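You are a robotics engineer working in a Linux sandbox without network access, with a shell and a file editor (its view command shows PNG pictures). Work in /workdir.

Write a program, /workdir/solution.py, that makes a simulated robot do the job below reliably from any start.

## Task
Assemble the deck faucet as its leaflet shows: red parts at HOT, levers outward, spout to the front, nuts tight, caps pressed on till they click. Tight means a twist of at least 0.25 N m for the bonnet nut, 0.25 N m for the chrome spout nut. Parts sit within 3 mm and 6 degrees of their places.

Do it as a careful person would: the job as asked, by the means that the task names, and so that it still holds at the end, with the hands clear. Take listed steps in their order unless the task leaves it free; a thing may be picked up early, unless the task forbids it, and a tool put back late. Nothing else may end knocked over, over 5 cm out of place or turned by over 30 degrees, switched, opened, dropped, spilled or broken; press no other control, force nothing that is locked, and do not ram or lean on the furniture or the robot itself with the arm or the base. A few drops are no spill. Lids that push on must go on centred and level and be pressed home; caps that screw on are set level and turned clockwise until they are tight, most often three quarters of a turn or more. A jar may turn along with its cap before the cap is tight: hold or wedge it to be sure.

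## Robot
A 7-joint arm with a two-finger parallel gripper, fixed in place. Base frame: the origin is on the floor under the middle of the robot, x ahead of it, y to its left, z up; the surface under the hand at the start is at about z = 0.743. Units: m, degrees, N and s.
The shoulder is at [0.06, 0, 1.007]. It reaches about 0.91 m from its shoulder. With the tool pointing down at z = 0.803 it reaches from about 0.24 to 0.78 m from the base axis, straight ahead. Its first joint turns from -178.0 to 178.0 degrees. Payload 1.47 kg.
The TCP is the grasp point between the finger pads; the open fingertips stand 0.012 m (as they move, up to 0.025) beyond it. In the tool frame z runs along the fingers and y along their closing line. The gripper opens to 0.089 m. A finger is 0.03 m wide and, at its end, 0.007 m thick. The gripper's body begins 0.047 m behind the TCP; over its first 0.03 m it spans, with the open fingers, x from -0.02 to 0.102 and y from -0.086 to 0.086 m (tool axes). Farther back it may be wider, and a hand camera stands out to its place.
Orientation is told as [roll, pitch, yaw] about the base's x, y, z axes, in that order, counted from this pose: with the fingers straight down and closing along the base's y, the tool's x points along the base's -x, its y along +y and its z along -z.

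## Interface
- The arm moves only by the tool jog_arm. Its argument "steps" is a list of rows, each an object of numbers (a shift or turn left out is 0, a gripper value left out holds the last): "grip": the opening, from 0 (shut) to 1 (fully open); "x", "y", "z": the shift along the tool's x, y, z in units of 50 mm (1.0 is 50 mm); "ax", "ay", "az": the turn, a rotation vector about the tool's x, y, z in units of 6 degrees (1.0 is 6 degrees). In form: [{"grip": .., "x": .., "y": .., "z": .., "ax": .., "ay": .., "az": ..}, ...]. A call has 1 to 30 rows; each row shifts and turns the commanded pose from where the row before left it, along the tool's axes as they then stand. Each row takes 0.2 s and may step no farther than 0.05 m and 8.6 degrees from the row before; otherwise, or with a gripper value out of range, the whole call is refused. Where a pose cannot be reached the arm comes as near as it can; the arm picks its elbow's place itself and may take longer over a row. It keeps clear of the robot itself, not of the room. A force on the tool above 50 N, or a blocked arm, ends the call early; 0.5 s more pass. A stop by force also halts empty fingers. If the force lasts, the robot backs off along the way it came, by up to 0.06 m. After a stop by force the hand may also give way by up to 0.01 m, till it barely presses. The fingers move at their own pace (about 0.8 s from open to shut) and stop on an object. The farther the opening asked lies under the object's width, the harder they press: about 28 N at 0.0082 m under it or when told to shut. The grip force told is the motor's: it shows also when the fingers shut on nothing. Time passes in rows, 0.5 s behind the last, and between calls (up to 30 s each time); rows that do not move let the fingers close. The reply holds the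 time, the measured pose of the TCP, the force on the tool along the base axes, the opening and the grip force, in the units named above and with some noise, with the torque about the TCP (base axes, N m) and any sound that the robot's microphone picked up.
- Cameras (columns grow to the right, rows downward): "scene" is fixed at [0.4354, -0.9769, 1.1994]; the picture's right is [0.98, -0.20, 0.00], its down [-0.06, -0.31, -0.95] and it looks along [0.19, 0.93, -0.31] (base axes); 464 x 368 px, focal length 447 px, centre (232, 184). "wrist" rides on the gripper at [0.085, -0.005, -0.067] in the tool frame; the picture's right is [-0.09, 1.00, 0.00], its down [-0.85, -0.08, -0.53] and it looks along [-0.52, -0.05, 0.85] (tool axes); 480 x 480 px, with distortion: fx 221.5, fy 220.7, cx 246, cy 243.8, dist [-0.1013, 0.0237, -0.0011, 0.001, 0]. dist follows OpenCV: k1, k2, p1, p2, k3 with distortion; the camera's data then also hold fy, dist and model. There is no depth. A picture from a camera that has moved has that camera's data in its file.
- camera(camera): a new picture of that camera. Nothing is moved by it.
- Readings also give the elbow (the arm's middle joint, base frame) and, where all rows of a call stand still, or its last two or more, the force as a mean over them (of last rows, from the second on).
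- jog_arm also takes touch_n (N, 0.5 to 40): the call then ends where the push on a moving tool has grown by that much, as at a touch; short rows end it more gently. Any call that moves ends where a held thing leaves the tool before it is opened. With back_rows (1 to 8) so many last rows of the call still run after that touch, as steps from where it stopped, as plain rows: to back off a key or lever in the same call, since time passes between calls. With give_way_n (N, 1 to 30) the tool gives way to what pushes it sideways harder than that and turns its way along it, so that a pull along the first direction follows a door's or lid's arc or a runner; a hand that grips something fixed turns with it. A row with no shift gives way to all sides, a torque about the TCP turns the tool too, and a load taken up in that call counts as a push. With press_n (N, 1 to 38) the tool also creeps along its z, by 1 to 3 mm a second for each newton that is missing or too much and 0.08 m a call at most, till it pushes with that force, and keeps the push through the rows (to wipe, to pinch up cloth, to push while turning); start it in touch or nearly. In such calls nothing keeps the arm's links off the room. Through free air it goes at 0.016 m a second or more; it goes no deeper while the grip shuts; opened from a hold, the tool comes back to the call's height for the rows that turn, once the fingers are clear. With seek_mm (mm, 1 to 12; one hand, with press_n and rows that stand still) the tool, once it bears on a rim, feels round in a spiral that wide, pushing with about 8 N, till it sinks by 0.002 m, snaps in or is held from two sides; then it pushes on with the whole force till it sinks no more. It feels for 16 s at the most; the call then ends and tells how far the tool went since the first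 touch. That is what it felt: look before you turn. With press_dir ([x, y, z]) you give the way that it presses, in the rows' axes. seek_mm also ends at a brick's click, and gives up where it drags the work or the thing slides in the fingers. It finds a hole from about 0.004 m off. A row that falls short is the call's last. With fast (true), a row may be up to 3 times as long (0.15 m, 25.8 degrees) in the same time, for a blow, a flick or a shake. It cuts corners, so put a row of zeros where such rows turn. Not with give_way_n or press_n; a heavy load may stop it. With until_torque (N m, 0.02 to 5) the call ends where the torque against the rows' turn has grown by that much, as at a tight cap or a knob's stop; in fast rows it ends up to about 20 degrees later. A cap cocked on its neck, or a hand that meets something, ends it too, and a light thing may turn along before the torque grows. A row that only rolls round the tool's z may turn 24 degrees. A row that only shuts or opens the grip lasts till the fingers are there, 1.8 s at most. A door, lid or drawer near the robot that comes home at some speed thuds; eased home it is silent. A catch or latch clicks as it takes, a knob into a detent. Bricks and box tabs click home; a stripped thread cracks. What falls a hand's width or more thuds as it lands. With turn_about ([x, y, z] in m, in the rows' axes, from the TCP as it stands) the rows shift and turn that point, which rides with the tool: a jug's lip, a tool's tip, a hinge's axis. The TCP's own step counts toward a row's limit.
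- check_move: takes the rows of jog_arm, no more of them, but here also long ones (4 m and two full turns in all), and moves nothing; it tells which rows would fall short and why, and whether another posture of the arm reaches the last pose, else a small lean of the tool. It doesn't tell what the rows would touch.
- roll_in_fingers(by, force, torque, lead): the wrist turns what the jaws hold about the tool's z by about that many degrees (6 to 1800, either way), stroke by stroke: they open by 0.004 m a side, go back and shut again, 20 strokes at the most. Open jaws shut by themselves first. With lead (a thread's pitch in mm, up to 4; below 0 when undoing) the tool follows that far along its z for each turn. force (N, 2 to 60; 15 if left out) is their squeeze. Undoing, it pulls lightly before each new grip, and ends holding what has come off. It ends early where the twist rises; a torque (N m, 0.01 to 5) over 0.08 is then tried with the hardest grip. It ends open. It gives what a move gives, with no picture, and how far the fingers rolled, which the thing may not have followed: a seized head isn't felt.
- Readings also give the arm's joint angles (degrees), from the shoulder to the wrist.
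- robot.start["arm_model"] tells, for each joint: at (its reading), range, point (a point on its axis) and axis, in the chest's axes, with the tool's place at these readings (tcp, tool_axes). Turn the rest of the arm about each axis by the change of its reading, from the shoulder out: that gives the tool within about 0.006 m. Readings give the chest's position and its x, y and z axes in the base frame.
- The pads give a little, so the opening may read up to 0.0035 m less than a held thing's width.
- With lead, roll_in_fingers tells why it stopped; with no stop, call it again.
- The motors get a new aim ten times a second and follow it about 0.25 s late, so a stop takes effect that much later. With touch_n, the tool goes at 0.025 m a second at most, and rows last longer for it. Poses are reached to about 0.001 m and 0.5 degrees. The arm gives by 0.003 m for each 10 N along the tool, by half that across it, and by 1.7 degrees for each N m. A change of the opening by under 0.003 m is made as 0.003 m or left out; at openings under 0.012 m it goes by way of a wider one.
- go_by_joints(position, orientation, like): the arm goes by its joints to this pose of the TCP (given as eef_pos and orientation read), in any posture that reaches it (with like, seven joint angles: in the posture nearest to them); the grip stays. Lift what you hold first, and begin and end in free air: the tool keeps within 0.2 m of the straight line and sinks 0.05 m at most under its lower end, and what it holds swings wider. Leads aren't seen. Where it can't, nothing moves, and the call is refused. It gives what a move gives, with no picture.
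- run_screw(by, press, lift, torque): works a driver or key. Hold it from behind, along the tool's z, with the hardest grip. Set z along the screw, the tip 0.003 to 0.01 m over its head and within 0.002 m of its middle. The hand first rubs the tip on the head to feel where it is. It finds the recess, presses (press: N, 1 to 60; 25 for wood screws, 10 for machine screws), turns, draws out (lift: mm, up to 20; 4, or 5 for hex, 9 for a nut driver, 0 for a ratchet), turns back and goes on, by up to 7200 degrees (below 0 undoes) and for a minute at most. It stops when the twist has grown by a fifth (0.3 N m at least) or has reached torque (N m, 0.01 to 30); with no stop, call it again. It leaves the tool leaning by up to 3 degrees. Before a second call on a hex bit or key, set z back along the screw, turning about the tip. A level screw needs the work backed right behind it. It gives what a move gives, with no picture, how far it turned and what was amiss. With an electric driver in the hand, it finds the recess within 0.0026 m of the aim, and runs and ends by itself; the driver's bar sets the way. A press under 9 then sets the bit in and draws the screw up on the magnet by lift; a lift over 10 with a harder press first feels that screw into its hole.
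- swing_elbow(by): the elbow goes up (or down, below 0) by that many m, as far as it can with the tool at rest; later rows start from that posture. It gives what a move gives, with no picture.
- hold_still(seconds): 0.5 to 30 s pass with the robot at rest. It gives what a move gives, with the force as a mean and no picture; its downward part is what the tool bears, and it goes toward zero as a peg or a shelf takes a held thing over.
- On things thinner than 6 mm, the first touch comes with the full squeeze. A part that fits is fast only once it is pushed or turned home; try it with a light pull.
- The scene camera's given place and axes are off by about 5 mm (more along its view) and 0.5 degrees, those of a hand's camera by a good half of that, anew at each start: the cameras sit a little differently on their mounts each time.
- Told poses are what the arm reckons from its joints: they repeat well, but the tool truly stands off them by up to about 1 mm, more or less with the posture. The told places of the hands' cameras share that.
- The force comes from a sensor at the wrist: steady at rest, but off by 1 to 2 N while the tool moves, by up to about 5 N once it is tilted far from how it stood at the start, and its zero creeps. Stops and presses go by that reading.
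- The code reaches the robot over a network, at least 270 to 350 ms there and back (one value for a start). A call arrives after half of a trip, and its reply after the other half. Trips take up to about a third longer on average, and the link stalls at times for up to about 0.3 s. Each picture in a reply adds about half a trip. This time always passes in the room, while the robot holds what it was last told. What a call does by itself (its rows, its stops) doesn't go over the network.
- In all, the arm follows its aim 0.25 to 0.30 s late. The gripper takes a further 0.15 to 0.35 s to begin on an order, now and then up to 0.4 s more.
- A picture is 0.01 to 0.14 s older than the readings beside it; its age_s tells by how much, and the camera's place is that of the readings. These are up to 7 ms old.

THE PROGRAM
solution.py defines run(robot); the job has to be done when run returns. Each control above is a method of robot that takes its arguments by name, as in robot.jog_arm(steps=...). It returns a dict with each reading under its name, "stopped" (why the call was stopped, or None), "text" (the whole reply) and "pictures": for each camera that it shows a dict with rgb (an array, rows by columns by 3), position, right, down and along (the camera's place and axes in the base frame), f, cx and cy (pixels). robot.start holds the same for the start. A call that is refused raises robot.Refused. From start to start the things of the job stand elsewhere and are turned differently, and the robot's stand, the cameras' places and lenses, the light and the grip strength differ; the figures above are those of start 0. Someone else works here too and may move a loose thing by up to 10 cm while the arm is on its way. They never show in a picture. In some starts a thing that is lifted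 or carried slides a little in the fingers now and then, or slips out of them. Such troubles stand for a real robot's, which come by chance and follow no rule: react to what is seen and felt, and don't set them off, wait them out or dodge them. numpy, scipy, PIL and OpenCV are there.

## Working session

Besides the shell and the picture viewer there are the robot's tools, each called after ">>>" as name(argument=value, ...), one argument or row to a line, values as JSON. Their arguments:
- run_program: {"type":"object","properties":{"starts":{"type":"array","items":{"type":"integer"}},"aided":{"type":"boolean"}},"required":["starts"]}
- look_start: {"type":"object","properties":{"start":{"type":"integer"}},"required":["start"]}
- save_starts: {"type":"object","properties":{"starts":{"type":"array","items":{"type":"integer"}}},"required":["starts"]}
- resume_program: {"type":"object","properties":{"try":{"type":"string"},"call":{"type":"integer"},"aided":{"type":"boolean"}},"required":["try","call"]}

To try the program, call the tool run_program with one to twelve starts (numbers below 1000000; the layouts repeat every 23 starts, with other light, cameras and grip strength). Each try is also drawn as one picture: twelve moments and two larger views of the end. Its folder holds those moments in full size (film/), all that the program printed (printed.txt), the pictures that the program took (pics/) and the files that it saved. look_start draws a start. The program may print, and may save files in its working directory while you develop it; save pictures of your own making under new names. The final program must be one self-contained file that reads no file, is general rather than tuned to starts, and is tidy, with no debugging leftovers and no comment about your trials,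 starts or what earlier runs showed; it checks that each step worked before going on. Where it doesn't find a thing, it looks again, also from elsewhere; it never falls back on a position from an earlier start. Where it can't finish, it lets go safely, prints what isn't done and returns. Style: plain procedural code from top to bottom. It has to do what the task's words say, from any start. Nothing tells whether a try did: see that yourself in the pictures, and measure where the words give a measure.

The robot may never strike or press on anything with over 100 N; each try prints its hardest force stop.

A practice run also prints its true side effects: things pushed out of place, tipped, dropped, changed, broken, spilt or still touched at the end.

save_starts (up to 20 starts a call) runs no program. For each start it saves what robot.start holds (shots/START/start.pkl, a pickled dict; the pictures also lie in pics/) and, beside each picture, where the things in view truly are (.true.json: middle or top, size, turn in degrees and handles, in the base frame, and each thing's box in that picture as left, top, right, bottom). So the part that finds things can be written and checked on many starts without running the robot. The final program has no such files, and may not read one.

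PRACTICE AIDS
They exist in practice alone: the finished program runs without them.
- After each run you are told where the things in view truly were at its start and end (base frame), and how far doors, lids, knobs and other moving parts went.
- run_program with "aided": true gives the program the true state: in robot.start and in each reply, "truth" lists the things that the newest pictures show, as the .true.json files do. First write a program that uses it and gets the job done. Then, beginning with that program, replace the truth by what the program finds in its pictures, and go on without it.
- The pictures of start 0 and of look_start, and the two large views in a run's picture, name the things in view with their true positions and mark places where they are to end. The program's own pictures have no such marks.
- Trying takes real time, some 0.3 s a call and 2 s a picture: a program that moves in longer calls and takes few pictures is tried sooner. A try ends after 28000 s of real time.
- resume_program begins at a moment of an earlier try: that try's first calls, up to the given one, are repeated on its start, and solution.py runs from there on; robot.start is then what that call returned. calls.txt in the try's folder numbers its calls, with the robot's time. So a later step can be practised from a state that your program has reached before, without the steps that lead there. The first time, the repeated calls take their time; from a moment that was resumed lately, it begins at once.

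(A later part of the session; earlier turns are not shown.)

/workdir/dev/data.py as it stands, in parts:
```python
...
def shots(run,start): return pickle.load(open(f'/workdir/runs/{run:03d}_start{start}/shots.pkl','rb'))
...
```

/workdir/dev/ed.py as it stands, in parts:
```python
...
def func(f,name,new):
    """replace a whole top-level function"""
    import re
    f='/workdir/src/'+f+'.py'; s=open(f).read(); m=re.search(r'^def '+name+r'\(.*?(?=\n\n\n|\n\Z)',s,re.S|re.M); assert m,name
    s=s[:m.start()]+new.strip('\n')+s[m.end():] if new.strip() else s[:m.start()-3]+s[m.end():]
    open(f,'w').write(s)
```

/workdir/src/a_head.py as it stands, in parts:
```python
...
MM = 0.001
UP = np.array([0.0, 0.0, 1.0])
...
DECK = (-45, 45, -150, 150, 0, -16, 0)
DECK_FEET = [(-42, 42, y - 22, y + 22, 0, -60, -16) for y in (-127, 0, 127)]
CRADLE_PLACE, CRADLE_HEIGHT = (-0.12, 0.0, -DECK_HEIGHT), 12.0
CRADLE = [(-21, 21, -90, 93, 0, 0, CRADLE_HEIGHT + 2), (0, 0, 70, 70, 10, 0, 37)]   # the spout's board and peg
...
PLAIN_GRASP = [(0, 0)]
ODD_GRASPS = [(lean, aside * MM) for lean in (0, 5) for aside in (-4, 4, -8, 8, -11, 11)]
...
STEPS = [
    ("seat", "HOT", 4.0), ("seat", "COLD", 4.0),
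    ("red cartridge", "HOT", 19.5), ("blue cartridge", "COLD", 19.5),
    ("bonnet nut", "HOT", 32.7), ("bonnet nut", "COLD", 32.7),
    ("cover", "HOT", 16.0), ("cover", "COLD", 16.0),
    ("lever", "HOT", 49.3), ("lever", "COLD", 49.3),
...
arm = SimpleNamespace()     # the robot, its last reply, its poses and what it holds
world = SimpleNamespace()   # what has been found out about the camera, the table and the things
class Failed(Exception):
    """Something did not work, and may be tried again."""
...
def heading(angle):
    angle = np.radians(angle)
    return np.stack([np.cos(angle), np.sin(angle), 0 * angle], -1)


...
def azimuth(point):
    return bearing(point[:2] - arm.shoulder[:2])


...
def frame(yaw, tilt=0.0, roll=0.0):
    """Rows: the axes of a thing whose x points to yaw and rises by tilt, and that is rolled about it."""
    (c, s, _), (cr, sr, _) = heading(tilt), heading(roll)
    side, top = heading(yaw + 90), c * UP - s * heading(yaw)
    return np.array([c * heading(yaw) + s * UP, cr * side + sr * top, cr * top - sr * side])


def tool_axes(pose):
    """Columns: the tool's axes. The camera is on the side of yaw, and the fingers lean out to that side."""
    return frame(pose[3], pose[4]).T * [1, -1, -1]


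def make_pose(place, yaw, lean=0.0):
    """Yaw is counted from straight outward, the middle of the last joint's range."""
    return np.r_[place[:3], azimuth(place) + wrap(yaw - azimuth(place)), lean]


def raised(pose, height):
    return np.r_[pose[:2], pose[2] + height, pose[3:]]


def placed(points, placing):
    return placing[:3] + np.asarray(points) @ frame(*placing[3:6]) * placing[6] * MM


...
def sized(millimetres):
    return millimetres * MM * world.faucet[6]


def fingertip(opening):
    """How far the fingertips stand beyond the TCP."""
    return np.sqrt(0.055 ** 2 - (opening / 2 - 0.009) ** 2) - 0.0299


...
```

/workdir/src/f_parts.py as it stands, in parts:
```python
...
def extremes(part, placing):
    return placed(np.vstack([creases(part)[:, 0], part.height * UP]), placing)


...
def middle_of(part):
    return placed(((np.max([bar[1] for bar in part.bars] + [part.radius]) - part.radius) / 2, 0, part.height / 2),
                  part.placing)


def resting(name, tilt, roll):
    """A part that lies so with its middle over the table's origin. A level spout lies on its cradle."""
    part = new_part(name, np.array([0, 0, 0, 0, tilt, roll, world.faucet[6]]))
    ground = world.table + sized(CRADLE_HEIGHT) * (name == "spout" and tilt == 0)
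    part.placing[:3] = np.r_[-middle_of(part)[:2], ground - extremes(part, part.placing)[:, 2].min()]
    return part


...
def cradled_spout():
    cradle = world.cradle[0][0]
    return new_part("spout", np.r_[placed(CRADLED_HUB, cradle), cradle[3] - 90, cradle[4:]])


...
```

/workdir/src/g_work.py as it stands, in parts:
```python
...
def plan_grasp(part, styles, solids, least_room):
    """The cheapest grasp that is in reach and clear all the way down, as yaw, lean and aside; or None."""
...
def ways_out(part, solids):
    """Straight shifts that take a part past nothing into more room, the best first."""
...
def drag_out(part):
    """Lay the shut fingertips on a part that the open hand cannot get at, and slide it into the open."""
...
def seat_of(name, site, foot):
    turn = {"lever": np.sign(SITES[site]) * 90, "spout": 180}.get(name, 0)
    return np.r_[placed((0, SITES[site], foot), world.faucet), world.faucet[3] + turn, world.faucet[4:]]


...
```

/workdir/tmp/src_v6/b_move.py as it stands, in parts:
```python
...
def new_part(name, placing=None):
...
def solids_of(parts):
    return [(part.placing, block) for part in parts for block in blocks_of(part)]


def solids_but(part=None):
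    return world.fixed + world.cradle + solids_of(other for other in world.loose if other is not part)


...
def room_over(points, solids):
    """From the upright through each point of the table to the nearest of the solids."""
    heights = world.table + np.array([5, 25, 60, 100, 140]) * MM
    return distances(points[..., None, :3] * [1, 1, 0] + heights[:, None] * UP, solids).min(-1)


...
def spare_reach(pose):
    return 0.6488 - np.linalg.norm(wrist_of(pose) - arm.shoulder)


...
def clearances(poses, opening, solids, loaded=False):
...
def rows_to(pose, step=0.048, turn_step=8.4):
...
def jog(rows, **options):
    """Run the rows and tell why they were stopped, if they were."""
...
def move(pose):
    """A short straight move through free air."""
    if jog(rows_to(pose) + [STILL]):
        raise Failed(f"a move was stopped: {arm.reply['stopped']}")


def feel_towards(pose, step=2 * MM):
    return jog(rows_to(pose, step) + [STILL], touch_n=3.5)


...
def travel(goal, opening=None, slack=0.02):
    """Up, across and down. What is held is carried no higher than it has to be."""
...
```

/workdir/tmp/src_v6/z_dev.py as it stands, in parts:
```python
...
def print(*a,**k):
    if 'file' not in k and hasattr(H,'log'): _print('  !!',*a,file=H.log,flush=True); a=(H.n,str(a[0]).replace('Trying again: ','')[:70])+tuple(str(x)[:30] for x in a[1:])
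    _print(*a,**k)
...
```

```bash
cd /workdir && cat src/c_cam.py src/d_edge.py src/e_scene.py
```

```text
# ---------------------------------------------------------------- the hand camera

def blur(image, sigma):
    return cv2.GaussianBlur(np.float32(image), (0, 0), sigma)


def sample(image, pixels):
    flat = pixels.reshape(-1, pixels.shape[-2], 2).astype(np.float32)
    return cv2.remap(image, flat, None, cv2.INTER_LINEAR).reshape(pixels.shape[:-1] + image.shape[2:])


def peaks(score, least, gap):
    found = np.argwhere((score > least) & (score >= cv2.dilate(score, np.ones((gap, gap)))))
    return sorted(map(tuple, found), key=lambda cell: -score[cell])


def eye(view):
    return view.place + view.axes @ world.mount[:3]


def project(view, points):
    axes = view.axes @ cv2.Rodrigues(world.mount[3:])[0]
    x, y, z = np.moveaxis((points - eye(view)) @ axes, -1, 0)
    z = np.maximum(z, 0.3 * np.hypot(x, y) + 1e-6)
    x, y = x / z, y / z
    k1, k2, p1, p2, k3 = view.lens
    r2 = x * x + y * y
    gain = 1 + r2 * (k1 + r2 * (k2 + r2 * k3)) + 2 * p1 * y + 2 * p2 * x
    return np.stack([x * gain + p2 * r2, y * gain + p1 * r2], -1) * view.focal + view.centre


def mask_out(view, mask, corners):
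    cv2.fillConvexPoly(mask, cv2.convexHull(project(view, corners).astype(np.int32)), 0)


def look():
    """A view: brightness, redness and yellowness, plain (colours) and as logarithms (tones)."""
    picture = arm.robot.camera(camera="wrist")["pictures"]["wrist"]
    rgb = blur(picture["rgb"], 0.7)
    mix = np.float32([[1 / 3, 1 / 3, 1 / 3], [1, -1, 0], [0.5, 0.5, -1]]).T
    view = SimpleNamespace(
        tones=np.log(rgb + 12) @ mix, colours=rgb @ mix / np.median(rgb[:len(rgb) // 2]),
        place=np.array(picture["position"]),
        axes=Rotation.from_matrix(np.c_[picture["right"], picture["down"], picture["along"]]).as_matrix(),
        focal=np.array([picture["f"], picture.get("fy", picture["f"])]),
        centre=np.array([picture["cx"], picture["cy"]]), lens=picture.get("dist", np.zeros(5)),
        free=np.zeros(rgb.shape[:2], np.float32))
    view.free[5:int(project(view, arm.at - 0.015 * arm.axes[:, 2])[1]), 5:-5] = 1
    finger = np.array([(x, y, z) for x in (-16, 16) for y, z in ((-1, 1), (9, 1), (-1, -60), (35, -60))]) * MM
    finger += [0, arm.opening / 2, fingertip(arm.opening)]
    for side in (-1, 1):
        mask_out(view, view.free, arm.at + finger * [1, side, 1] @ arm.axes.T)
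    return view


def look_from(pose, opening=None):
    untwist(70)
    travel(within_reach(pose, 0.008), opening)
    return look()


def without(view, solids):
    """The view without what the solids hide."""
    free = view.free.copy()
    for placing, (x0, x1, y0, y1, rounding, z0, z1) in solids:
        spans = np.linspace((x0, y0, z0), (x1, y1, z1), 3 if rounding else 12)
        corners = np.stack(np.meshgrid(*spans.T), -1).reshape(-1, 1, 3) + rounding * heading(np.arange(0, 360, 30.0))
        corners = placed(corners.reshape(-1, 3), placing)
        corners = corners[(corners - view.place) @ view.axes[:, 2] > 0.01]
        if len(corners):
            mask_out(view, free, corners)
    return SimpleNamespace(**{**vars(view), "free": free})


def median_tones(views, points):
    return np.median(np.concatenate([
        sample(view.tones, project(view, points))[sample(view.free, project(view, points)) > 0.9]
        for view in views]), axis=0)


def wood_mask(view):
    tones = blur(view.tones, 1.5)
    level = cv2.medianBlur(np.uint8(tones[..., 0] * 40), 41) / 40
    wood = (np.linalg.norm(tones[..., 1:] - world.wood[1:], axis=-1) < 0.14) & (np.abs(tones[..., 0] - level) < 0.2)
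    return np.float32(cv2.erode(np.uint8(wood * view.free), np.ones((9, 9))))


def grain_mismatch(numbers, views, grains, points, seen):
    world.mount, world.table = numbers[:6], numbers[6]
    values = np.array([sample(grain, project(view, points + world.table * UP)) for view, grain in zip(views, grains)])
    return (values - (values * seen).sum(0) / seen.sum(0))[seen]


def calibrate(views, centre):
    """Find how the camera sits and how high the table is: then its grain is the same in all views."""
    world.wood = median_tones(views, grid(np.r_[centre[:2], world.table], 0.3, 0.01))
    masks = [wood_mask(view) for view in views]
    numbers = np.r_[world.mount, world.table]
    for sigma, step in ((4, 0.012), (2, 0.008), (1, 0.0056)):
        grains, seen = [], []
        points = grid(np.r_[centre[:2], world.table], 0.5, step)
        for view, mask in zip(views, masks):
            shade = (view.tones[..., 0] - 0.7 * view.tones[..., 2]) * mask
            fine, coarse = (blur(shade, width) / (blur(mask, width) + 1e-6) for width in (sigma, 3 * sigma))
            grains.append(fine - coarse)
            near = np.linalg.norm(points - view.place, axis=-1) < 0.65
            seen.append(near & (sample(blur(mask, sigma), project(view, points)) > 0.9))
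        shared = np.sum(seen, axis=0) > 2
        if shared.sum() < 300:
            raise Failed("too little of the table is in view")
        data = views, grains, points[shared] * [1, 1, 0], np.array(seen)[:, shared]
        nudges = 0.7 * MM * sigma * np.array([1, 1, 1, 2, 2, 2, 1])
        for _ in range(7):
            slopes = np.array([grain_mismatch(numbers + nudge, *data) - grain_mismatch(numbers - nudge, *data)
                               for nudge in np.diag(nudges)]) / 2
            misses = grain_mismatch(numbers, *data)
            heft = slopes / (1 + (misses / (3 * np.median(np.abs(misses)))) ** 2)
            numbers = numbers - 1.5 * nudges * np.linalg.solve(heft @ slopes.T, heft @ misses)


# ---------------------------------------------------------------- fitting outlines to pictures
# An outline is an array of edge points, each with its place and its direction.

def circle(radius, z, y=0.0):
    angles = np.arange(0, 360, 5.0 if radius > 9 else 10.0)
    return np.stack([radius * heading(angles) + [0, y, z], heading(angles + 90)], 1)


def line(start, end):
    span = np.subtract(end, start)
    length = np.linalg.norm(span)
    return np.array([[start + span * t, span / length] for t in np.linspace(0.15, 0.85, 6 + int(length / 4))])


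def polygon(corners):
    return np.concatenate([line(corners[k - 1], corners[k]) for k in range(len(corners))])


def rectangle(half_x, half_y, z, y=0.0):
    return polygon([(half_x * i, y + half_y * j, z) for i, j in ((1, 1), (-1, 1), (-1, -1), (1, -1))])


def nearest_edges(view, outline, placing, window):
    """For each point: its pixel, its normal, the way to the best edge near by and that edge's weight."""
    pixels = project(view, placed(outline[:, 0], placing))
    along = project(view, placed(outline[:, 0] + 0.1 * outline[:, 1], placing)) - pixels
    normals = along[:, ::-1] * [1, -1] / (np.linalg.norm(along, axis=1, keepdims=True) + 1e-12)
    ways = np.arange(-12, 12.1, 0.5)
    profile = sample(view.colours, pixels[:, None] + ways[:, None] * normals[:, None])
    slope = np.linalg.norm(profile[:, 4:] - profile[:, :-4], axis=-1)
    left, mid, right, ways = slope[:, :-2], slope[:, 1:-1], slope[:, 2:], ways[3:-3]
    merit = np.sqrt(mid) * (mid >= left) * (mid > right) * np.exp(-0.5 * (ways / window) ** 2)
    best = np.arange(len(pixels)), merit.argmax(1)
    bend = np.maximum(2 * mid - left - right, 1e-6)
    way = ways[best[1]] + np.clip(0.25 * (right - left) / bend, -0.25, 0.25)[best]
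    return pixels, normals, way, np.tanh(mid[best] / 0.1) ** 2


def fit_outline(views, outlines, placing, freedoms, windows=(3, 2, 1.5, 1, 1)):
    """Move the placing along its freedoms till the outlines, one for each view, lie on edges.

    Gives the placing and the share of the points that then lie on an edge.
    """
    change = np.zeros(len(freedoms))
    for window in windows:
        now = placing + change @ freedoms
        slopes, ways, weights = [], [], []
        for view, outline in zip(views, outlines):
            pixels, normals, way, weight = nearest_edges(view, outline, now, window)
            free = sample(view.free, pixels) > 0.99
            moved = [project(view, placed(outline[:, 0], now + 0.01 * freedom)) for freedom in freedoms]
            slopes.append(100 * ((moved - pixels) * normals).sum(-1).T[free])
            ways.append(way[free])
            weights.append(weight[free])
        slopes, ways, weights = map(np.concatenate, (slopes, ways, weights))
        step = np.zeros(len(freedoms))
        for _ in range(6):
            heft = slopes.T * weights / (1 + ((ways - slopes @ step) / (0.6 * window)) ** 2)
            step = np.linalg.solve(heft @ slopes + np.eye(len(step)), heft @ ways - change)
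        change += step
    on_edge = weights * np.exp(-0.5 * ((ways - slopes @ step) / 0.8) ** 2)
    return placing + change @ freedoms, on_edge.sum() / (len(on_edge) + 10)


# ---------------------------------------------------------------- the faucet and the leaflet

def top_view(views, points):
    """The tones at the points, mostly from the views that look straight down on them."""
    total, weights = 0, 1e-9
    for view in views:
        pixels, ray = project(view, points), view.place - points
        weight = (sample(view.free, pixels) > 0.99) * (ray[..., 2] / np.linalg.norm(ray, axis=-1)) ** 6
        total, weights = total + sample(view.tones, pixels) * weight[..., None], weights + weight[..., None]
    return np.float32(total / weights)


def spot_faucet(views):
    """Look for a red and a blue label on a grey plate between two brass sockets."""
    points = grid(polar(0, 0.25, world.table + DECK_HEIGHT + 0.018), 0.8, 0.003)
    tones = blur(top_view(views, points), 1)
    label = np.array([(x, y, 0) for x in (-7, 0, 7) for y in (41, 47, 57, 63)])
    socket = 11 * heading(np.arange(0, 360, 30.0)) + [0, SITES["HOT"], 0]
    plate = np.array([(x, y, 0) for x in (-19, 19) for y in (25, 40, 55, 70)]
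                     + [(x, y, 0) for x in (-6, 6) for y in (27, 77)])
    placings = np.array([(0, 0, 0, yaw, 0, 0, size)
                         for yaw in range(-180, 180, 3) for size in np.arange(0.85, 1.2, 0.05)])
    patterns = np.array([placed([label, -label, socket, -socket, plate, -plate], placing) for placing in placings])
    to_blue = patterns[:, 1].mean(1)
    best, found = 0.1, None
    for cell in peaks(blur(-tones[..., 2], 2), -0.1, 7)[:300]:
        seen = sample(tones, ((patterns - to_blue[:, None, None])[..., :2] / 0.003 + cell)[..., ::-1])
        seen -= np.median(seen[:, 4:], axis=(1, 2), keepdims=True)
        means = seen.mean(2)
        signs = np.c_[means[:, 0, 1], -means[:, 1, 2], means[:, 2, 2], means[:, 3, 2]]
        scores = (signs.min(1) + signs.mean(1)) / 2 - np.linalg.norm(seen[:, 4:, :, 1:], axis=-1).mean((1, 2))
        k = scores.argmax()
        if scores[k] > best:
            best, found = scores[k], np.r_[(points[cell] - to_blue[k])[:2], world.table + DECK_HEIGHT, placings[k, 3:]]
    return found


def fit_faucet(views, placing):
    freedoms = np.diag([0.005, 0.005, 0.003, 3, 0, 0, 0.05])
    labels = [rectangle(10, 17, LABEL_TOP, y) for y in (-51.7, 51.7)]
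    rims = [circle(radius, SOCKET_TOP, SITES[site]) for radius in (10.65, 15) for site in ("HOT", "COLD")]
    placing, _ = fit_outline(views, [np.concatenate(labels)] * len(views), placing, freedoms, (4, 3, 2, 1))
    outline = np.concatenate(labels + rims + [circle(7.6, POST_TOP)])
    return fit_outline(views, [outline] * len(views), placing, freedoms, (1.5, 1, 1))


def find_leaflet(views):
    """It stands behind the faucet: grey inside its rim, with wood outside."""
    pairs = [((4, y, 7), (-14, y, 0)) for y in np.linspace(-190, 190, 9)]
    pairs += [((0.53 * z, side * 207, z), (0.53 * z, side * 227, z)) for side in (-1, 1) for z in range(10, 160, 20)]
    placings = np.array([np.r_[(world.faucet[:3] + [x, y, 0] @ frame(world.faucet[3]))[:2], world.table,
                               world.faucet[3] + turn, 0, 0, size]
                         for x in np.arange(0.09, 0.22, 0.01) for y in np.arange(-0.3, 0.3, 0.01)
                         for turn in (-5, -2.5, 0, 2.5, 5) for size in (0.9, 0.96, 1.02, 1.08)])
    points = np.array([placed(pairs, placing) for placing in placings]).reshape(len(placings), -1, 3)
    scores = 0
    for view in views:
        pixels = project(view, points)
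        woody = np.clip(sample(view.tones, pixels)[..., 2] - world.wood[2], -0.16, -0.04)
        free = sample(view.free, pixels) > 0.99
        scores = scores + ((woody[:, 1::2] - woody[:, ::2]) * (free[:, 1::2] & free[:, ::2])).sum(1)
    rim = polygon([(0, -217, 0), (0, 217, 0), (143, 217, 274), (143, -217, 274)])
    freedoms = np.diag([0.01, 0.01, 0, 3, 0, 0, 0.04])
    return fit_outline(views, [rim] * len(views), placings[scores.argmax()], freedoms, (5, 4, 3, 2, 1))[0]


def survey():
    """Look over the table from high up till the faucet is found and all round it has been seen."""
    straighten(lookout(45, 0.45, 0))
    views, faucet = {}, None
    for angles in ((45, 22.5, 0, -22.5, -45), (-67.5, -34, -11, 11, 34, 67.5), (90, -90)):
        views.update({angle: look_from(lookout(angle)) for angle in angles})
        faucet = spot_faucet(list(views.values()))
        if faucet is not None:
            break
    else:
        raise Failed("the faucet was not found")
    middle = azimuth(faucet)
    for angle in np.arange(135, -136, -22.5):
        if abs(angle - middle) < 52 and angle not in views:
            views[angle] = look_from(lookout(angle))
    views = list(views.values())
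    for aside, turn, lean in ((-15, -90, 25), (-15, -120, 0), (0, 0, -5), (15, 120, 0), (15, 90, 25)):
        views.append(look_from(lookout(middle + aside, 0.48, lean, turn)))
    calibrate(views, polar(middle, 0.55, 0))
    faucet = spot_faucet(views)
    world.faucet, quality = (None, 0) if faucet is None else fit_faucet(views, faucet)
    if quality < 0.3:
        raise Failed("the faucet was not seen clearly")
    leaflet = find_leaflet(views)
    world.paper = median_tones(views, placed([(0.52 * z, y, z) for z in range(20, 200, 10)
                                              for y in range(-180, 181, 20)], leaflet))
    world.fixed = [(np.r_[world.faucet[:6], 1], DECK),
                   (world.faucet, (0, 0, -101, 101, 28, 0, 17)), (world.faucet, (0, 0, 0, 0, 11, 0, POST_TOP)),
                   (leaflet + [0, 0, 0, 0, -27.5, 0, 0], (0, 8, -222, 222, 0, 0, 320)),
                   (leaflet, (100, 205, -222, 222, 0, 0, 180))]
    world.fixed += [(world.faucet, (0, 0, y, y, 15, 0, SOCKET_TOP)) for y in (SITES["HOT"], SITES["COLD"])]
    world.fixed += [(np.r_[world.faucet[:6], 1], foot) for foot in DECK_FEET]
    cradle = np.r_[world.faucet[:3] + CRADLE_PLACE @ frame(world.faucet[3]), world.faucet[3:]]
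    world.cradle = [(cradle, block) for block in CRADLE]
    return views


def camera_pose_over(point, yaw, lean=0.0):
    """The pose that puts the camera at this point."""
    return make_pose(point - tool_axes([0, 0, 0, yaw, lean]) @ arm.camera, yaw, lean)


def measure_faucet():
    """Look from near with the hand turned both ways: what is left of the camera's error then shows twice over."""
    middle = azimuth(world.faucet)
    left, right = ([look_from(camera_pose_over(placed((0, y * side, POST_TOP + 130), world.faucet), middle + 90 * side))
                    for y in (SITES["HOT"], 0, SITES["COLD"])] for side in (1, -1))
    for _ in range(2):
        error = (fit_faucet(left, world.faucet)[0] - fit_faucet(right, world.faucet)[0])[:3] * [0.5, 0.5, 0]
        world.mount[:3] -= error @ left[0].axes
        world.faucet, sharpness = fit_faucet(left + right, world.faucet)
    if sharpness < 0.3:
        raise Failed("the faucet was not seen clearly from near")
```

```bash
cd /workdir && cat > dev/off.py <<'E'
import sys; sys.path.insert(0,'/workdir/dev')
from data import *
exec(''.join(open('/workdir/src/%s.py'%n).read() for n in 'a_head b_move c_cam d_edge e_scene f_parts g_work'.split()))
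def DEBUG(*a): pass
def DEBUG2(*a): pass
def load(run,start):
    S=shots(run,start); vars(world).update(S['world']); vars(arm).update(S['arm']); arm.held=None; return S
def ff(p): return (frame(world.faucet[3])@(np.array(p[:3])-world.faucet[:3])*1000).round(0)
E
cat > tmp/t.py <<'E'
exec(open('/workdir/dev/off.py').read())
S=load(42,52)
for p in world.loose: print(p.name, ff(p.placing))
r=[c['part'] for c in S['calls'] if c['part'] and c['part'][0]=='ring'][-1]
part=new_part('ring',r[1]); print(ff(part.placing))
solids=solids_but(part)
W=ways_out(part,solids)
for w in W[:10]: print(frame(world.faucet[3])@w*1000, room_over(middle_of(part)+w,solids))
edges=extremes(part, part.placing)
tops = edges[edges[:, 2] > edges[:, 2].max() - 1.5 * MM]
tops = [tops.mean(0), tops[room_over(tops, solids).argmax()]]
print([ff(t) for t in tops])
for top in tops:
  for yaw in range(0,180,30):
    pose=make_pose(top+fingertip(0)*UP,world.faucet[3]+yaw); print(ff(top),yaw,clearances([raised(pose,z) for z in (0,.03,.06,.1)],0,solids)*1000)
E
python3 tmp/t.py; ls runs/042_start52/film | head -20
```

```text
red cartridge [-32. 312. -60.]
lever [-85. 369. -60.]
ring [-111. -151.  -60.]
seat [-105.  219.  -60.]
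cap [  59. -153.  -60.]
seat [-106. -270.  -60.]
blue button [-192.  223.  -60.]
red button [-224. -164.  -60.]
lever [ -14. -404.  -60.]
spout nut [ 56. 312. -60.]
cover [ 156. -276.  -60.]
cover [ 52. 190. -60.]
bonnet nut [   0. -294.  -60.]
spout [-120.   68.  -47.]
bonnet nut [-21. 232. -60.]
blue cartridge [ -12. -230.  -60.]
[-37.  84. -60.]
[122.16   -44.4626   0.    ] 0.04015481249554302
[-34.641 -20.      0.   ] 0.026417165872646736
[120.  -0.   0.] 0.0382277688109467
[-37.5877 -13.6808   0.    ] 0.024401936061554632
[118.1769 -20.8378   0.    ] 0.03640061343443938
[-30.   0.   0.] 0.02177222830564071
[-29.5442  -5.2094   0.    ] 0.021317482348022283
[-29.5442   5.2094   0.    ] 0.021315439461513947
[-32.1394 -38.3022   0.    ] 0.02391911886632424
[-30.6418 -25.7115   0.    ] 0.02241904740751005
[array([-37.,  84., -52.]), array([-55.,  84., -52.])]
[-37.  84. -52.] 0 [-15.      -8.      -4.      19.2417]
[-37.  84. -52.] 30 [-15.      -8.      -4.      19.3686]
[-37.  84. -52.] 60 [-15.      -8.      -4.      19.5813]
[-37.  84. -52.] 90 [-16.4649  -8.      -1.1471  22.4214]
[-37.  84. -52.] 120 [-17.4945  -8.      -4.      24.9109]
[-37.  84. -52.] 150 [-15.      -8.      -4.      21.3805]
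[-55.  84. -52.] 0 [-5.1264 -4.      7.3267 31.9765]
[-55.  84. -52.] 30 [-10.      -4.       7.3267  32.0319]
[-55.  84. -52.] 60 [-11.1859  -4.1859   7.3793  33.1219]
[-55.  84. -52.] 90 [-12.1244  -5.1244   8.9966  37.1822]
[-55.  84. -52.] 120 [-11.1873  -4.1873   7.3796  34.5621]
[-55.  84. -52.] 150 [-10.      -4.       7.3267  33.2964]
00_199s.png
01_222s.png
02_265s.png
03_296s.png
04_329s.png
05_388s.png
06_432s.png
07_508s.png
08_566s.png
09_630s.png
10_739s.png
11_767s.png
```

```bash
cd /workdir && cat > tmp/e.py <<'E'
exec(open('dev/ed.py').read())
func('g_work','grasp_pose','''def tips_pose(point, yaw, lean, opening=0):
    """The pose that has the fingertips at a point: their middle, or their lower corners if they lean."""
    corner = np.array([-0.015 * np.sign(lean), 0, fingertip(opening)])
    return make_pose(point - tool_axes([0, 0, 0, yaw, lean]) @ corner, yaw, lean)


def grasp_pose(part, yaw, lean, aside):
    point = placed(part.grip, part.placing) - 0.005 * part.toppled * UP
    aside -= np.sign(lean) * np.interp(abs(lean), (0, 20, 45), (0.015, 0.005, 0))
    return tips_pose(point + aside * heading(yaw), yaw, lean, sized(part.width))
''')
func('g_work','drag_out','''def drag_out(part):
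    """Lay the shut fingertips on a part that the open hand cannot get at, and slide it into the open."""
    solids, edges = solids_but(part), extremes(part, part.placing)
    tops = edges[edges[:, 2] > edges[:, 2].max() - 1.5 * MM]
    tops = [tops.mean(0), 0.2 * tops.mean(0) + 0.8 * tops[room_over(tops, solids).argmax()]]
    starts = [tips_pose(top, world.faucet[3] + turn, lean)
              for lean in (0, 15, 30, 45, 60) for top in tops for turn in range(0, 360, 15)]
    starts = [pose for pose in starts if abs(pose[3] - azimuth(pose)) < 140 - pose[4] and spare_reach(pose) > 0.01
              and clearances([raised(pose, z) for z in (0, 0.01)], 0, solids).min() > 1.5 * MM]
    for shift in ways_out(part, solids)[:12]:
        for start in starts:
            end = start + np.r_[shift, 0, 0]
            poses = [*np.linspace(start, end, 8)] + [raised(end, z) for z in np.arange(0.01, 0.15, 0.02)]
            if spare_reach(end) > 0.01 and clearances(poses, 0, solids).min() > 1.5 * MM:
                set_grip(0)
                travel(raised(end, 0.02))
                feel_towards(raised(end, 0.006))
                feel_towards(raised(start, 0.006), 4 * MM)
                feel_towards(raised(start, -0.003), MM)
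                jog(rows_to(raised(end, arm.pose[2] - end[2]), 0.004), press_n=5, press_dir=(-UP @ arm.axes).tolist())
                move(raised(arm.pose, 0.02))
                return
''')
E
cat dev/ed.py; python3 tmp/e.py
cat > tmp/t.py <<'E'
exec(open('/workdir/dev/off.py').read())
S=load(42,52)
r=[c['part'] for c in S['calls'] if c['part'] and c['part'][0]=='ring'][-1]
part=new_part('ring',r[1]); print(ff(part.placing))
def set_grip(o):
    f=sys._getframe(1).f_locals; print(ff(f['start']),f['start'][3]-world.faucet[3],f['start'][4],frame(world.faucet[3])@f['shift']*1000); raise Failed()
t=time.time()
try: drag_out(part)
except Failed: pass
print(time.time()-t)
E
python3 tmp/t.py
```

```text
def sub(f,a,b,n=1):
    f='/workdir/src/'+f+'.py'; s=open(f).read(); assert s.count(a)==n,(f,a,s.count(a)); open(f,'w').write(s.replace(a,b))
def func(f,name,new):
    """replace a whole top-level function"""
    import re
    f='/workdir/src/'+f+'.py'; s=open(f).read(); m=re.search(r'^def '+name+r'\(.*?(?=\n\n\n|\n\Z)',s,re.S|re.M); assert m,name
    s=s[:m.start()]+new.strip('\n')+s[m.end():] if new.strip() else s[:m.start()-3]+s[m.end():]
    open(f,'w').write(s)
[-37.  84. -60.]
0.7652854919433594
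```

```bash
cd /workdir && cat >> tmp/t.py <<'E'
solids, edges = solids_but(part), extremes(part, part.placing)
tops = edges[edges[:, 2] > edges[:, 2].max() - 1.5 * MM]
top= 0.2 * tops.mean(0) + 0.8 * tops[room_over(tops, solids).argmax()]
print(ff(top))
for lean in (15,30,45,52,60):
  for yaw in (-45,-30,-15,0,15,30,45):
    pose=tips_pose(top,world.faucet[3]+yaw,lean)
    c=[clearances([raised(pose,z) for z in (0,.01)],0,[s]).min()*1000 for s in solids]; k=int(np.argmin(c))
    print(lean,yaw,'%.1f'%c[k],k,'%.0f'%(spare_reach(pose)*1000),end=' | ')
  print()
E
python3 tmp/t.py
```

```text
[-37.  84. -60.]
0.7614295482635498
[-51.  84. -52.]
15 -45 -13.0 0 203 | 15 -30 -12.3 0 212 | 15 -15 -11.0 0 218 | 15 0 -9.4 0 221 | 15 15 -11.0 0 219 | 15 30 -12.3 0 214 | 15 45 -13.0 0 206 | 
30 -45 -9.3 0 238 | 30 -30 -5.9 0 258 | 30 -15 -4.0 0 270 | 30 0 -4.0 0 275 | 30 15 -4.0 0 273 | 30 30 -5.9 0 263 | 30 45 -9.3 0 245 | 
45 -45 -4.0 0 259 | 45 -30 -4.0 0 287 | 45 -15 -4.0 0 302 | 45 0 -4.0 0 306 | 45 15 -4.0 0 304 | 45 30 -4.0 0 293 | 45 45 -5.8 42 269 | 
52 -45 -4.0 0 264 | 52 -30 -4.0 0 295 | 52 -15 -3.8 0 309 | 52 0 -3.0 0 310 | 52 15 -3.8 0 310 | 52 30 -4.0 0 301 | 52 45 -18.0 42 275 | 
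60 -45 -2.5 0 265 | 60 -30 -4.1 40 300 | 60 -15 -4.1 40 313 | 60 0 -3.4 41 305 | 60 15 -3.4 41 312 | 60 30 -9.1 42 306 | 60 45 -15.4 42 278 | 
```

```bash
cd /workdir && cat > tmp/t.py <<'E'
exec(open('/workdir/dev/off.py').read())
def set_grip(o):
    f=sys._getframe(1).f_locals; print('   drag',ff(f['start']),round(f['start'][3]-world.faucet[3]),f['start'][4],(frame(world.faucet[3])@f['shift']*1000).round()); raise Failed()
for run,start in ((39,76),(39,77),(30,45)):
    S=load(run,start)
    print(run,start,open(f'runs/{run:03d}_start{start}/printed.txt').read()[:1500])
    print(len(world.fixed))
E
python3 tmp/t.py
```

```text
39 76 176 249 seat the seat was not found
250 300 red cartridge it failed too often
970 1021 spout it failed too often

43
39 77 435 506 bonnet nut it failed too often
854 1157 red button the red button cannot be taken upright
1258 1323 spout the spout was not found

41
30 45 91 the red cartridge slipped out of the fingers.
134 the bonnet nut slipped out of the fingers.
268 the red cartridge slipped out of the fingers.
323 Stopped: the red cartridge was not found. Not done: red cartridge at HOT, blue car

9
```

```bash
cd /workdir && cat src/z_stress.py src/z_topple.py; python3 dev/lg.py 39 76 250 300 | cut -c1-170 | head -40; echo; python3 dev/lg.py 39 77 435 470 | cut -c1-170 | head -40;  python3 dev/lg.py 30 45 266 270 | cut -c1-170
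```

```text
# stress test: every part is let fall once on its way to the faucet
import zlib
class Z: drop=False; rng=None; lost=[]
_jog=jog
def jog(rows,**o):
    f=sys._getframe(1)
    if Z.drop and arm.held and f.f_code.co_name=='travel' and f.f_back.f_code.co_name=='set_on':
        Z.drop=False; k=int(Z.rng.integers(0,max(len(rows)-4,1))); rows=[dict(r) for r in rows[:k+5]]; rows[k].update(grip_row(arm.opening+0.02))
        part,arm.held=arm.held,None; _jog(rows); _jog([STILL]*6); H.last=part.name
        part.placing=held_placing(arm.pose); world.upset.add(part.name); raise Failed('DROP '+part.name)
    return _jog(rows,**o)
def print(*a,**k):
    _print(*a,**k) if 'file' in k else _print('  !!',*a,file=H.log,flush=True)
_persist=persist
def persist(action,*a):
    if action is not fit: return _persist(action,*a)
    if Z.rng is None: Z.rng=np.random.default_rng(zlib.crc32(world.faucet.tobytes()))
    world.upset=set(); world.bad_grasps=[]; Z.drop=True; n0=H.n; done=world.done
    if a[1] in Z.lost and a[0] not in ('bonnet nut','cover'):
        world.done+=1; P=[p for p in world.loose if p.name==a[0]]
        if P: forget(P[0]); world.fixed+=solids_of(P[:1])
        return
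    try: _persist(action,*a); print('STEP ok',a[0],n0,H.n)
    except Stuck as e:
        print('STEP BAD',a[0],n0,H.n,e); _print(n0,H.n,a[0],str(e)[:40]); _persist(back_off); world.done=done+1
        if 'cartridge' in a[0] or a[0] in ('lever','spout','spout nut'): Z.lost.append(a[1])
        P=[p for p in world.loose if p.name==a[0]]
        if len(P)>[s[0] for s in STEPS[world.done:]].count(a[0]): forget(P[-1]); world.fixed+=solids_of(P[-1:])

_ts=take_stock
def take_stock():
    world.upset.update(n for n,_,_ in STEPS)
    arm.pose=make_pose(arm.at,bearing(arm.axes[:,1])+90)
    set_grip(FULL_OPENING); _ts()
    print('stock '+' '.join('%s:%d'%(p.name,p.placing[5]) for p in world.loose if p.toppled))
def right(name):
    for _ in range(5):
        find_missing()
        P=[p for p in world.loose if p.name==name and (p.toppled or not hasattr(p,'view'))]
        if not P: return
        p=look_again(P[-1])
        if not p.toppled: print('upright '+name); continue
        if not take(p): set_aside()
        else: stand_up()
    print('gave up '+name)
def bring_within_reach():
    for name in dict.fromkeys(p.name for p in world.loose if p.toppled):
        try: persist(right,name)
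        except Stuck as e: print('stuck %s'%e); back_off()
    raise Stuck('end of test')
faucet [ 0.6527 -0.0263  0.7971  6.3496  0.      0.      0.9958]
250 back_off -86.6,526.5,44.1 y41 F -0,0,-0 Tz-0.02 o31.5 
251 look_from/travel -152.3,-183.4,64.5 y-76 F -0,0,-0 Tz0.01 o28.9 
252 look_down_on/look_from picture 86
253 take/travel -134.3,-272.0,30.4 y-76 F -0,0,-0 Tz0.01 o28.9  T -134.6,-272.5,-34.1 y-75 t0
254 take/confirm picture 87
255 take/move -134.2,-272.5,21.4 y-76 F -0,0,-0 Tz0.01 o28.9  T -134.6,-272.5,-34.1 y-75 t0
256 take/feel_towards -134.2,-272.1,-2.5 y-75 F 0,-0,-0 Tz0.01 o28.9  T -134.6,-272.5,-34.1 y-75 t0
257 close_on/set_grip -134.1,-272.1,-2.3 y-75 F 0,-0,-0 Tz0.01 o8.7  T -134.6,-272.5,-34.1 y-74 t1
258 take/move -135.1,-272.8,29.9 y-75 F -0,0,-1 Tz0.00 o8.7  T -135.8,-273.4,-2.1 y-75 t1
259 set_on/travel -0.5,75.6,126.4 y-5 F 0,0,0 Tz0.01 o29.3  T -56.2,52.8,-50.1 y5 t104
260 set_on/travel -1.2,75.4,125.8 y-5 F -0,0,-0 Tz0.01 o29.3  T -56.2,52.8,-50.1 y6 t104
261 take_back/travel -1.0,100.3,111.8 y-0 F -0,0,-0 Tz0.01 o29.3  T -56.2,52.8,-50.1 y6 t104
262 take_back/feel_towards -0.6,100.4,77.3 y-0 F -0,0,-0 Tz0.01 o29.3  T -56.2,52.8,-50.1 y6 t104
263 take_back/set_grip -0.5,100.5,77.5 y-0 F -0,0,-0 Tz0.01 o0.0  T -56.2,52.8,-50.1 y6 t104
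264 take_back/set_grip -0.5,100.4,77.5 y-0 F -0,0,-0 Tz0.02 o28.9  T -56.2,52.8,-50.1 y6 t104
265 back_off -0.5,100.2,170.1 y-0 F -0,0,-0 Tz0.01 o28.9 
266 look_from/travel -235.6,-371.4,299.7 y-53 F -0,0,-0 Tz0.01 o88.9 
267 find_missing/look_from picture 88
268 look_from/travel -88.2,-206.3,299.8 y-31 F -0,0,-0 Tz0.00 o88.9 
269 find_missing/look_from picture 89
270 look_from/travel -13.4,2.1,298.9 y-9 F -0,0,-0 Tz-0.01 o88.9 
271 find_missing/look_from picture 90
272 look_from/travel -22.1,223.4,299.6 y13 F -0,0,-0 Tz-0.01 o88.9 
273 find_missing/look_from picture 91
274 look_from/travel -112.9,425.2,299.2 y35 F -0,-0,-0 Tz0.00 o88.9 
275 find_missing/look_from picture 92
276 look_from/travel -259.6,320.9,299.5 y35 F -0,0,-0 Tz0.01 o88.9 
277 find_missing/look_from picture 93
278 look_from/travel -190.5,29.8,299.0 y-9 F -0,0,-0 Tz0.01 o88.9 
279 find_missing/look_from picture 94
280 look_from/travel -344.2,-227.3,299.0 y-53 F -0,0,-1 Tz0.01 o88.9 
281 find_missing/look_from picture 95
282 look_from/travel -128.7,64.1,45.5 y-7 F 0,0,-0 Tz-0.02 o38.4  T -56.2,52.8,-50.1 y6 t104
283 look_down_on/look_from picture 96
284 look_from/travel -129.1,65.1,46.0 y-7 F -0,0,-0 Tz-0.02 o38.4  T -56.2,52.8,-50.1 y6 t104
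285 look_down_on/look_from picture 97
286 back_off -129.1,65.1,46.0 y-7 F -0,0,-0 Tz-0.01 o38.4 
287 look_from/travel -128.5,64.3,46.1 y-7 F 0,0,-0 Tz-0.02 o38.4  T -56.2,52.8,-50.1 y6 t104
288 look_down_on/look_from picture 98

faucet [  0.6433  -0.2062   0.7973 -10.5268   0.       0.       0.9934]
435 let_go/move 1.0,-101.0,111.8 y0 F -0,0,-1 Tz0.00 o28.9  T 0.0,-100.5,45.7 y-89 t0
436 look_from/travel -284.3,-113.7,42.5 y-35 F -0,0,-0 Tz0.00 o51.9  T -207.6,-165.5,-53.3 y-123 t0
437 look_down_on/look_from picture 119
438 take/travel -208.7,-165.2,-9.4 y-35 F 0,0,-0 Tz0.00 o51.9  T -207.6,-165.5,-53.3 y-123 t0
439 take/confirm picture 120
440 take/move -208.6,-165.3,-17.2 y-35 F -0,-0,-0 Tz-0.01 o51.9  T -207.6,-165.5,-53.3 y-123 t0
441 take/feel_towards -208.5,-165.5,-32.8 y-35 F -0,-0,-0 Tz0.00 o51.9  T -207.6,-165.5,-53.3 y-123 t0
442 close_on/set_grip -208.5,-165.5,-32.6 y-35 F -1,-0,-0 Tz0.00 o39.8  T -208.6,-165.7,-53.3 y-123 t0
443 take/move -208.2,-164.9,-9.0 y-35 F -0,-0,-1 Tz0.00 o39.8  T -207.6,-165.5,-29.3 y-123 t0
444 set_on/travel 0.7,100.7,134.6 y-0 F -0,-0,-0 Tz-0.01 o59.7 heard: thud T -76.6,-65.9,-40.3 y-158 t90
445 set_on/travel 0.6,100.3,134.6 y-0 F -0,0,-0 Tz-0.01 o59.7  T -78.5,-66.3,-40.3 y-158 t90
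446 take_back/travel -0.5,99.6,122.2 y-0 F -0,0,-0 Tz-0.01 o51.5  T -78.5,-66.3,-40.3 y-158 t90
447 take_back/feel_towards -0.1,99.9,62.5 y-0 F -0,0,0 Tz-0.01 o51.5  T -78.5,-66.3,-40.3 y-158 t90
448 take_back/feel_towards 0.0,99.8,58.3 y-0 F -0,0,-0 Tz0.00 o51.5  T -78.5,-66.3,-40.3 y-158 t90
449 take_back/set_grip 0.1,100.0,58.5 y-0 F -1,1,-0 Tz0.01 o25.7  T -78.5,-66.3,-40.3 y-158 t90
450 take_back/set_grip 0.0,99.8,58.5 y-0 F -0,0,-0 Tz0.01 o51.1  T -78.5,-66.3,-40.3 y-158 t90
451 back_off -0.4,100.6,170.1 y-0 F -0,0,-1 Tz-0.02 o51.1 
452 look_from/travel -259.7,-367.3,300.5 y-53 F -0,0,-0 Tz0.00 o88.9 
453 find_missing/look_from picture 121
454 look_from/travel -113.5,-202.4,300.7 y-31 F -0,0,-0 Tz-0.01 o88.9 
455 find_missing/look_from picture 122
456 look_from/travel -38.1,5.6,300.3 y-9 F -0,0,-0 Tz-0.02 o88.9 
457 find_missing/look_from picture 123
458 look_from/travel -46.0,226.7,299.9 y13 F -0,0,-0 Tz-0.01 o88.9 
459 find_missing/look_from picture 124
460 look_from/travel -137.1,429.0,299.4 y35 F -0,-0,-0 Tz-0.02 o88.9 
461 find_missing/look_from picture 125
462 look_from/travel -284.0,325.2,298.6 y35 F -0,-0,-0 Tz-0.02 o88.9 
463 find_missing/look_from picture 126
464 look_from/travel -216.6,34.1,300.7 y-9 F -1,0,-0 Tz0.00 o88.9 
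465 find_missing/look_from picture 127
466 look_from/travel -370.2,-223.0,301.2 y-53 F -0,-0,-0 Tz0.00 o88.9 
467 find_missing/look_from picture 128
468 look_from/travel -143.2,-46.1,53.5 y-16 F -1,0,-0 Tz-0.01 o51.9  T -78.5,-66.3,-40.3 y-158 t90
469 look_down_on/look_from picture 129
470 look_from/travel -148.1,-45.7,53.3 y-18 F -0,0,-0 Tz-0.01 o51.9  T -78.5,-66.3,-40.3 y-158 t90
faucet [ 0.6503 -0.1463  0.7973 -5.61    0.      0.      0.9922]
266 close_on/set_grip -236.1,-171.7,-2.8 y-43 F 0,-0,-1 Tz-0.01 o8.8  T -236.7,-170.7,-34.3 y-43 t0
267 take/move -236.2,-170.9,29.7 y-43 F 0,-0,-2 Tz-0.02 o8.8  T -236.7,-170.7,-1.3 y-43 t1
268 set_on/travel -31.7,30.0,137.1 y-8 F 0,-0,-2 Tz-0.01 o0.0 heard: thud | row 15: the held thing left the tool T -43.1,-45.2,-50.3 y107 t105
269 back_off -32.1,30.1,169.6 y-8 F 0,-0,-1 Tz0.00 o0.0 
270 look_from/travel -247.4,-371.0,299.2 y-52 F 0,-1,-2 Tz0.00 o88.8 
```

```bash
cd /workdir && cat >> dev/off.py <<'E'
def rebuild(S,call,done,name):
    """the world as it was at a call: loose parts from the truth; gives the named part's last fitted placing"""
    world.fixed=[(world.fixed[0][0],DECK)]+world.fixed[1:7]+[(world.fixed[0][0],f) for f in DECK_FEET]; world.done=done
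    world.fixed+=solids_of(new_part(s[0],seat_of(*s)) for s in STEPS[:done]); world.bad_grasps=[]
    world.loose=[cradled_spout()]
    cr=np.r_[world.faucet[:3]+CRADLE_PLACE@frame(world.faucet[3]),world.faucet[3:]]; world.cradle=[(cr,b) for b in CRADLE]
    P=[c['part'] for c in S['shots'] if c['part'] and c['part'][0]==name and c['n']<=call]
    return new_part(name,P[-1][1])
def at(name,x,y,yaw,tilt,roll):
    p=resting(name,tilt,roll).placing; yaw+=world.faucet[3]
    return new_part(name,np.r_[(world.faucet[:3]+np.array([x,y,0])*MM@frame(world.faucet[3]))*[1,1,0]+p[:3]@frame(yaw),yaw,p[4:]])
E
cat > tmp/t.py <<'E'
exec(open('/workdir/dev/off.py').read())
def set_grip(o):
    f=sys._getframe(1).f_locals; print('   drag',ff(f['start']),round(f['start'][3]-world.faucet[3]),f['start'][4],(frame(world.faucet[3])@f['shift']*1000).round()); raise Failed()
for run,start,call,done,name in ((39,76,300,2,'red cartridge'),(39,77,500,4,'bonnet nut'),(30,45,0,2,'red cartridge')):
    S=load(run,start)
    part=rebuild(S,call or 300,done,name)
    if not call: part=at(name,-43,-45,107,0,106)
    print(run,start,ff(middle_of(part)),part.placing[3]-world.faucet[3],part.placing[4:])
    g=plan_grasp(part, PLAIN_GRASP + ODD_GRASPS, solids_but(part), -0.002); print(g and (g[0]-world.faucet[3],g[1:]))
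    try: drag_out(part)
    except Failed: pass
E
python3 tmp/t.py; grep -n '!!' runs/039_start76/log.txt | sed -n 1,30p | cut -c1-100;  grep -n '!!' runs/039_start77/log.txt | grep -i nut| cut -c1-100
```

```text
39 76 [-57.  52. -50.] 170.39959990632119 [  0.     106.       0.9958]
None
   drag [-65.  30. -10.] 0 0.0 [-44. 122.   0.]
39 77 [-79. -66. -40.] 200.87307479357858 [ 0.     90.      0.9934]
None
   drag [-79. -66.   3.] 60 0.0 [ -21. -118.    0.]
30 45 [-43. -45. -50.] 107.0 [  0.     106.       0.9922]
(np.float64(5.0000000000000036), (0, -0.011))
   drag [-62. -51.  -9.] 0 0.0 [ -65. -113.    0.]
149:  !! Trying again: DROP seat.
217:  !! STEP ok seat 109 176
235:  !! Trying again: DROP seat.
299:  !! STEP BAD seat 176 249 the seat was not found
318:  !! Trying again: DROP red cartridge.
342:  !! Trying again: the hand cannot get at the red cartridge.
347:  !! Trying again: the hand cannot get at the red cartridge.
352:  !! Trying again: the hand cannot get at the red cartridge.
357:  !! Trying again: the hand cannot get at the red cartridge.
362:  !! Trying again: the hand cannot get at the red cartridge.
367:  !! Trying again: the hand cannot get at the red cartridge.
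368:  !! STEP BAD red cartridge 250 300 it failed too often
387:  !! Trying again: DROP blue cartridge.
470:  !! STEP ok blue cartridge 301 384
489:  !! Trying again: DROP bonnet nut.
583:  !! STEP ok bonnet nut 384 484
597:  !! Trying again: DROP bonnet nut.
627:  !! Trying again: the bonnet nut is no longer where it was.
632:  !! Trying again: the bonnet nut is not where it was.
712:  !! STEP ok bonnet nut 484 594
731:  !! Trying again: DROP cover.
799:  !! STEP ok cover 594 668
813:  !! Trying again: DROP cover.
852:  !! STEP ok cover 668 711
866:  !! Trying again: DROP lever.
962:  !! Trying again: the lever is not where it was.
1009:  !! STEP ok lever 711 845
1023:  !! Trying again: DROP blue button.
1102:  !! STEP ok blue button 845 923
1116:  !! Trying again: DROP ring.
552:  !! Trying again: DROP bonnet nut.
582:  !! Trying again: the fingers met something over the bonnet nut.
593:  !! Trying again: the fingers met something over the bonnet nut.
604:  !! Trying again: the fingers met something over the bonnet nut.
615:  !! Trying again: the fingers met something over the bonnet nut.
620:  !! Trying again: the hand cannot get at the bonnet nut.
631:  !! Trying again: the fingers met something over the bonnet nut.
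632:  !! STEP BAD bonnet nut 435 506 it failed too often
647:  !! Trying again: DROP bonnet nut.
679:  !! Trying again: the bonnet nut slipped out of the fingers.
749:  !! STEP ok bonnet nut 507 608
```

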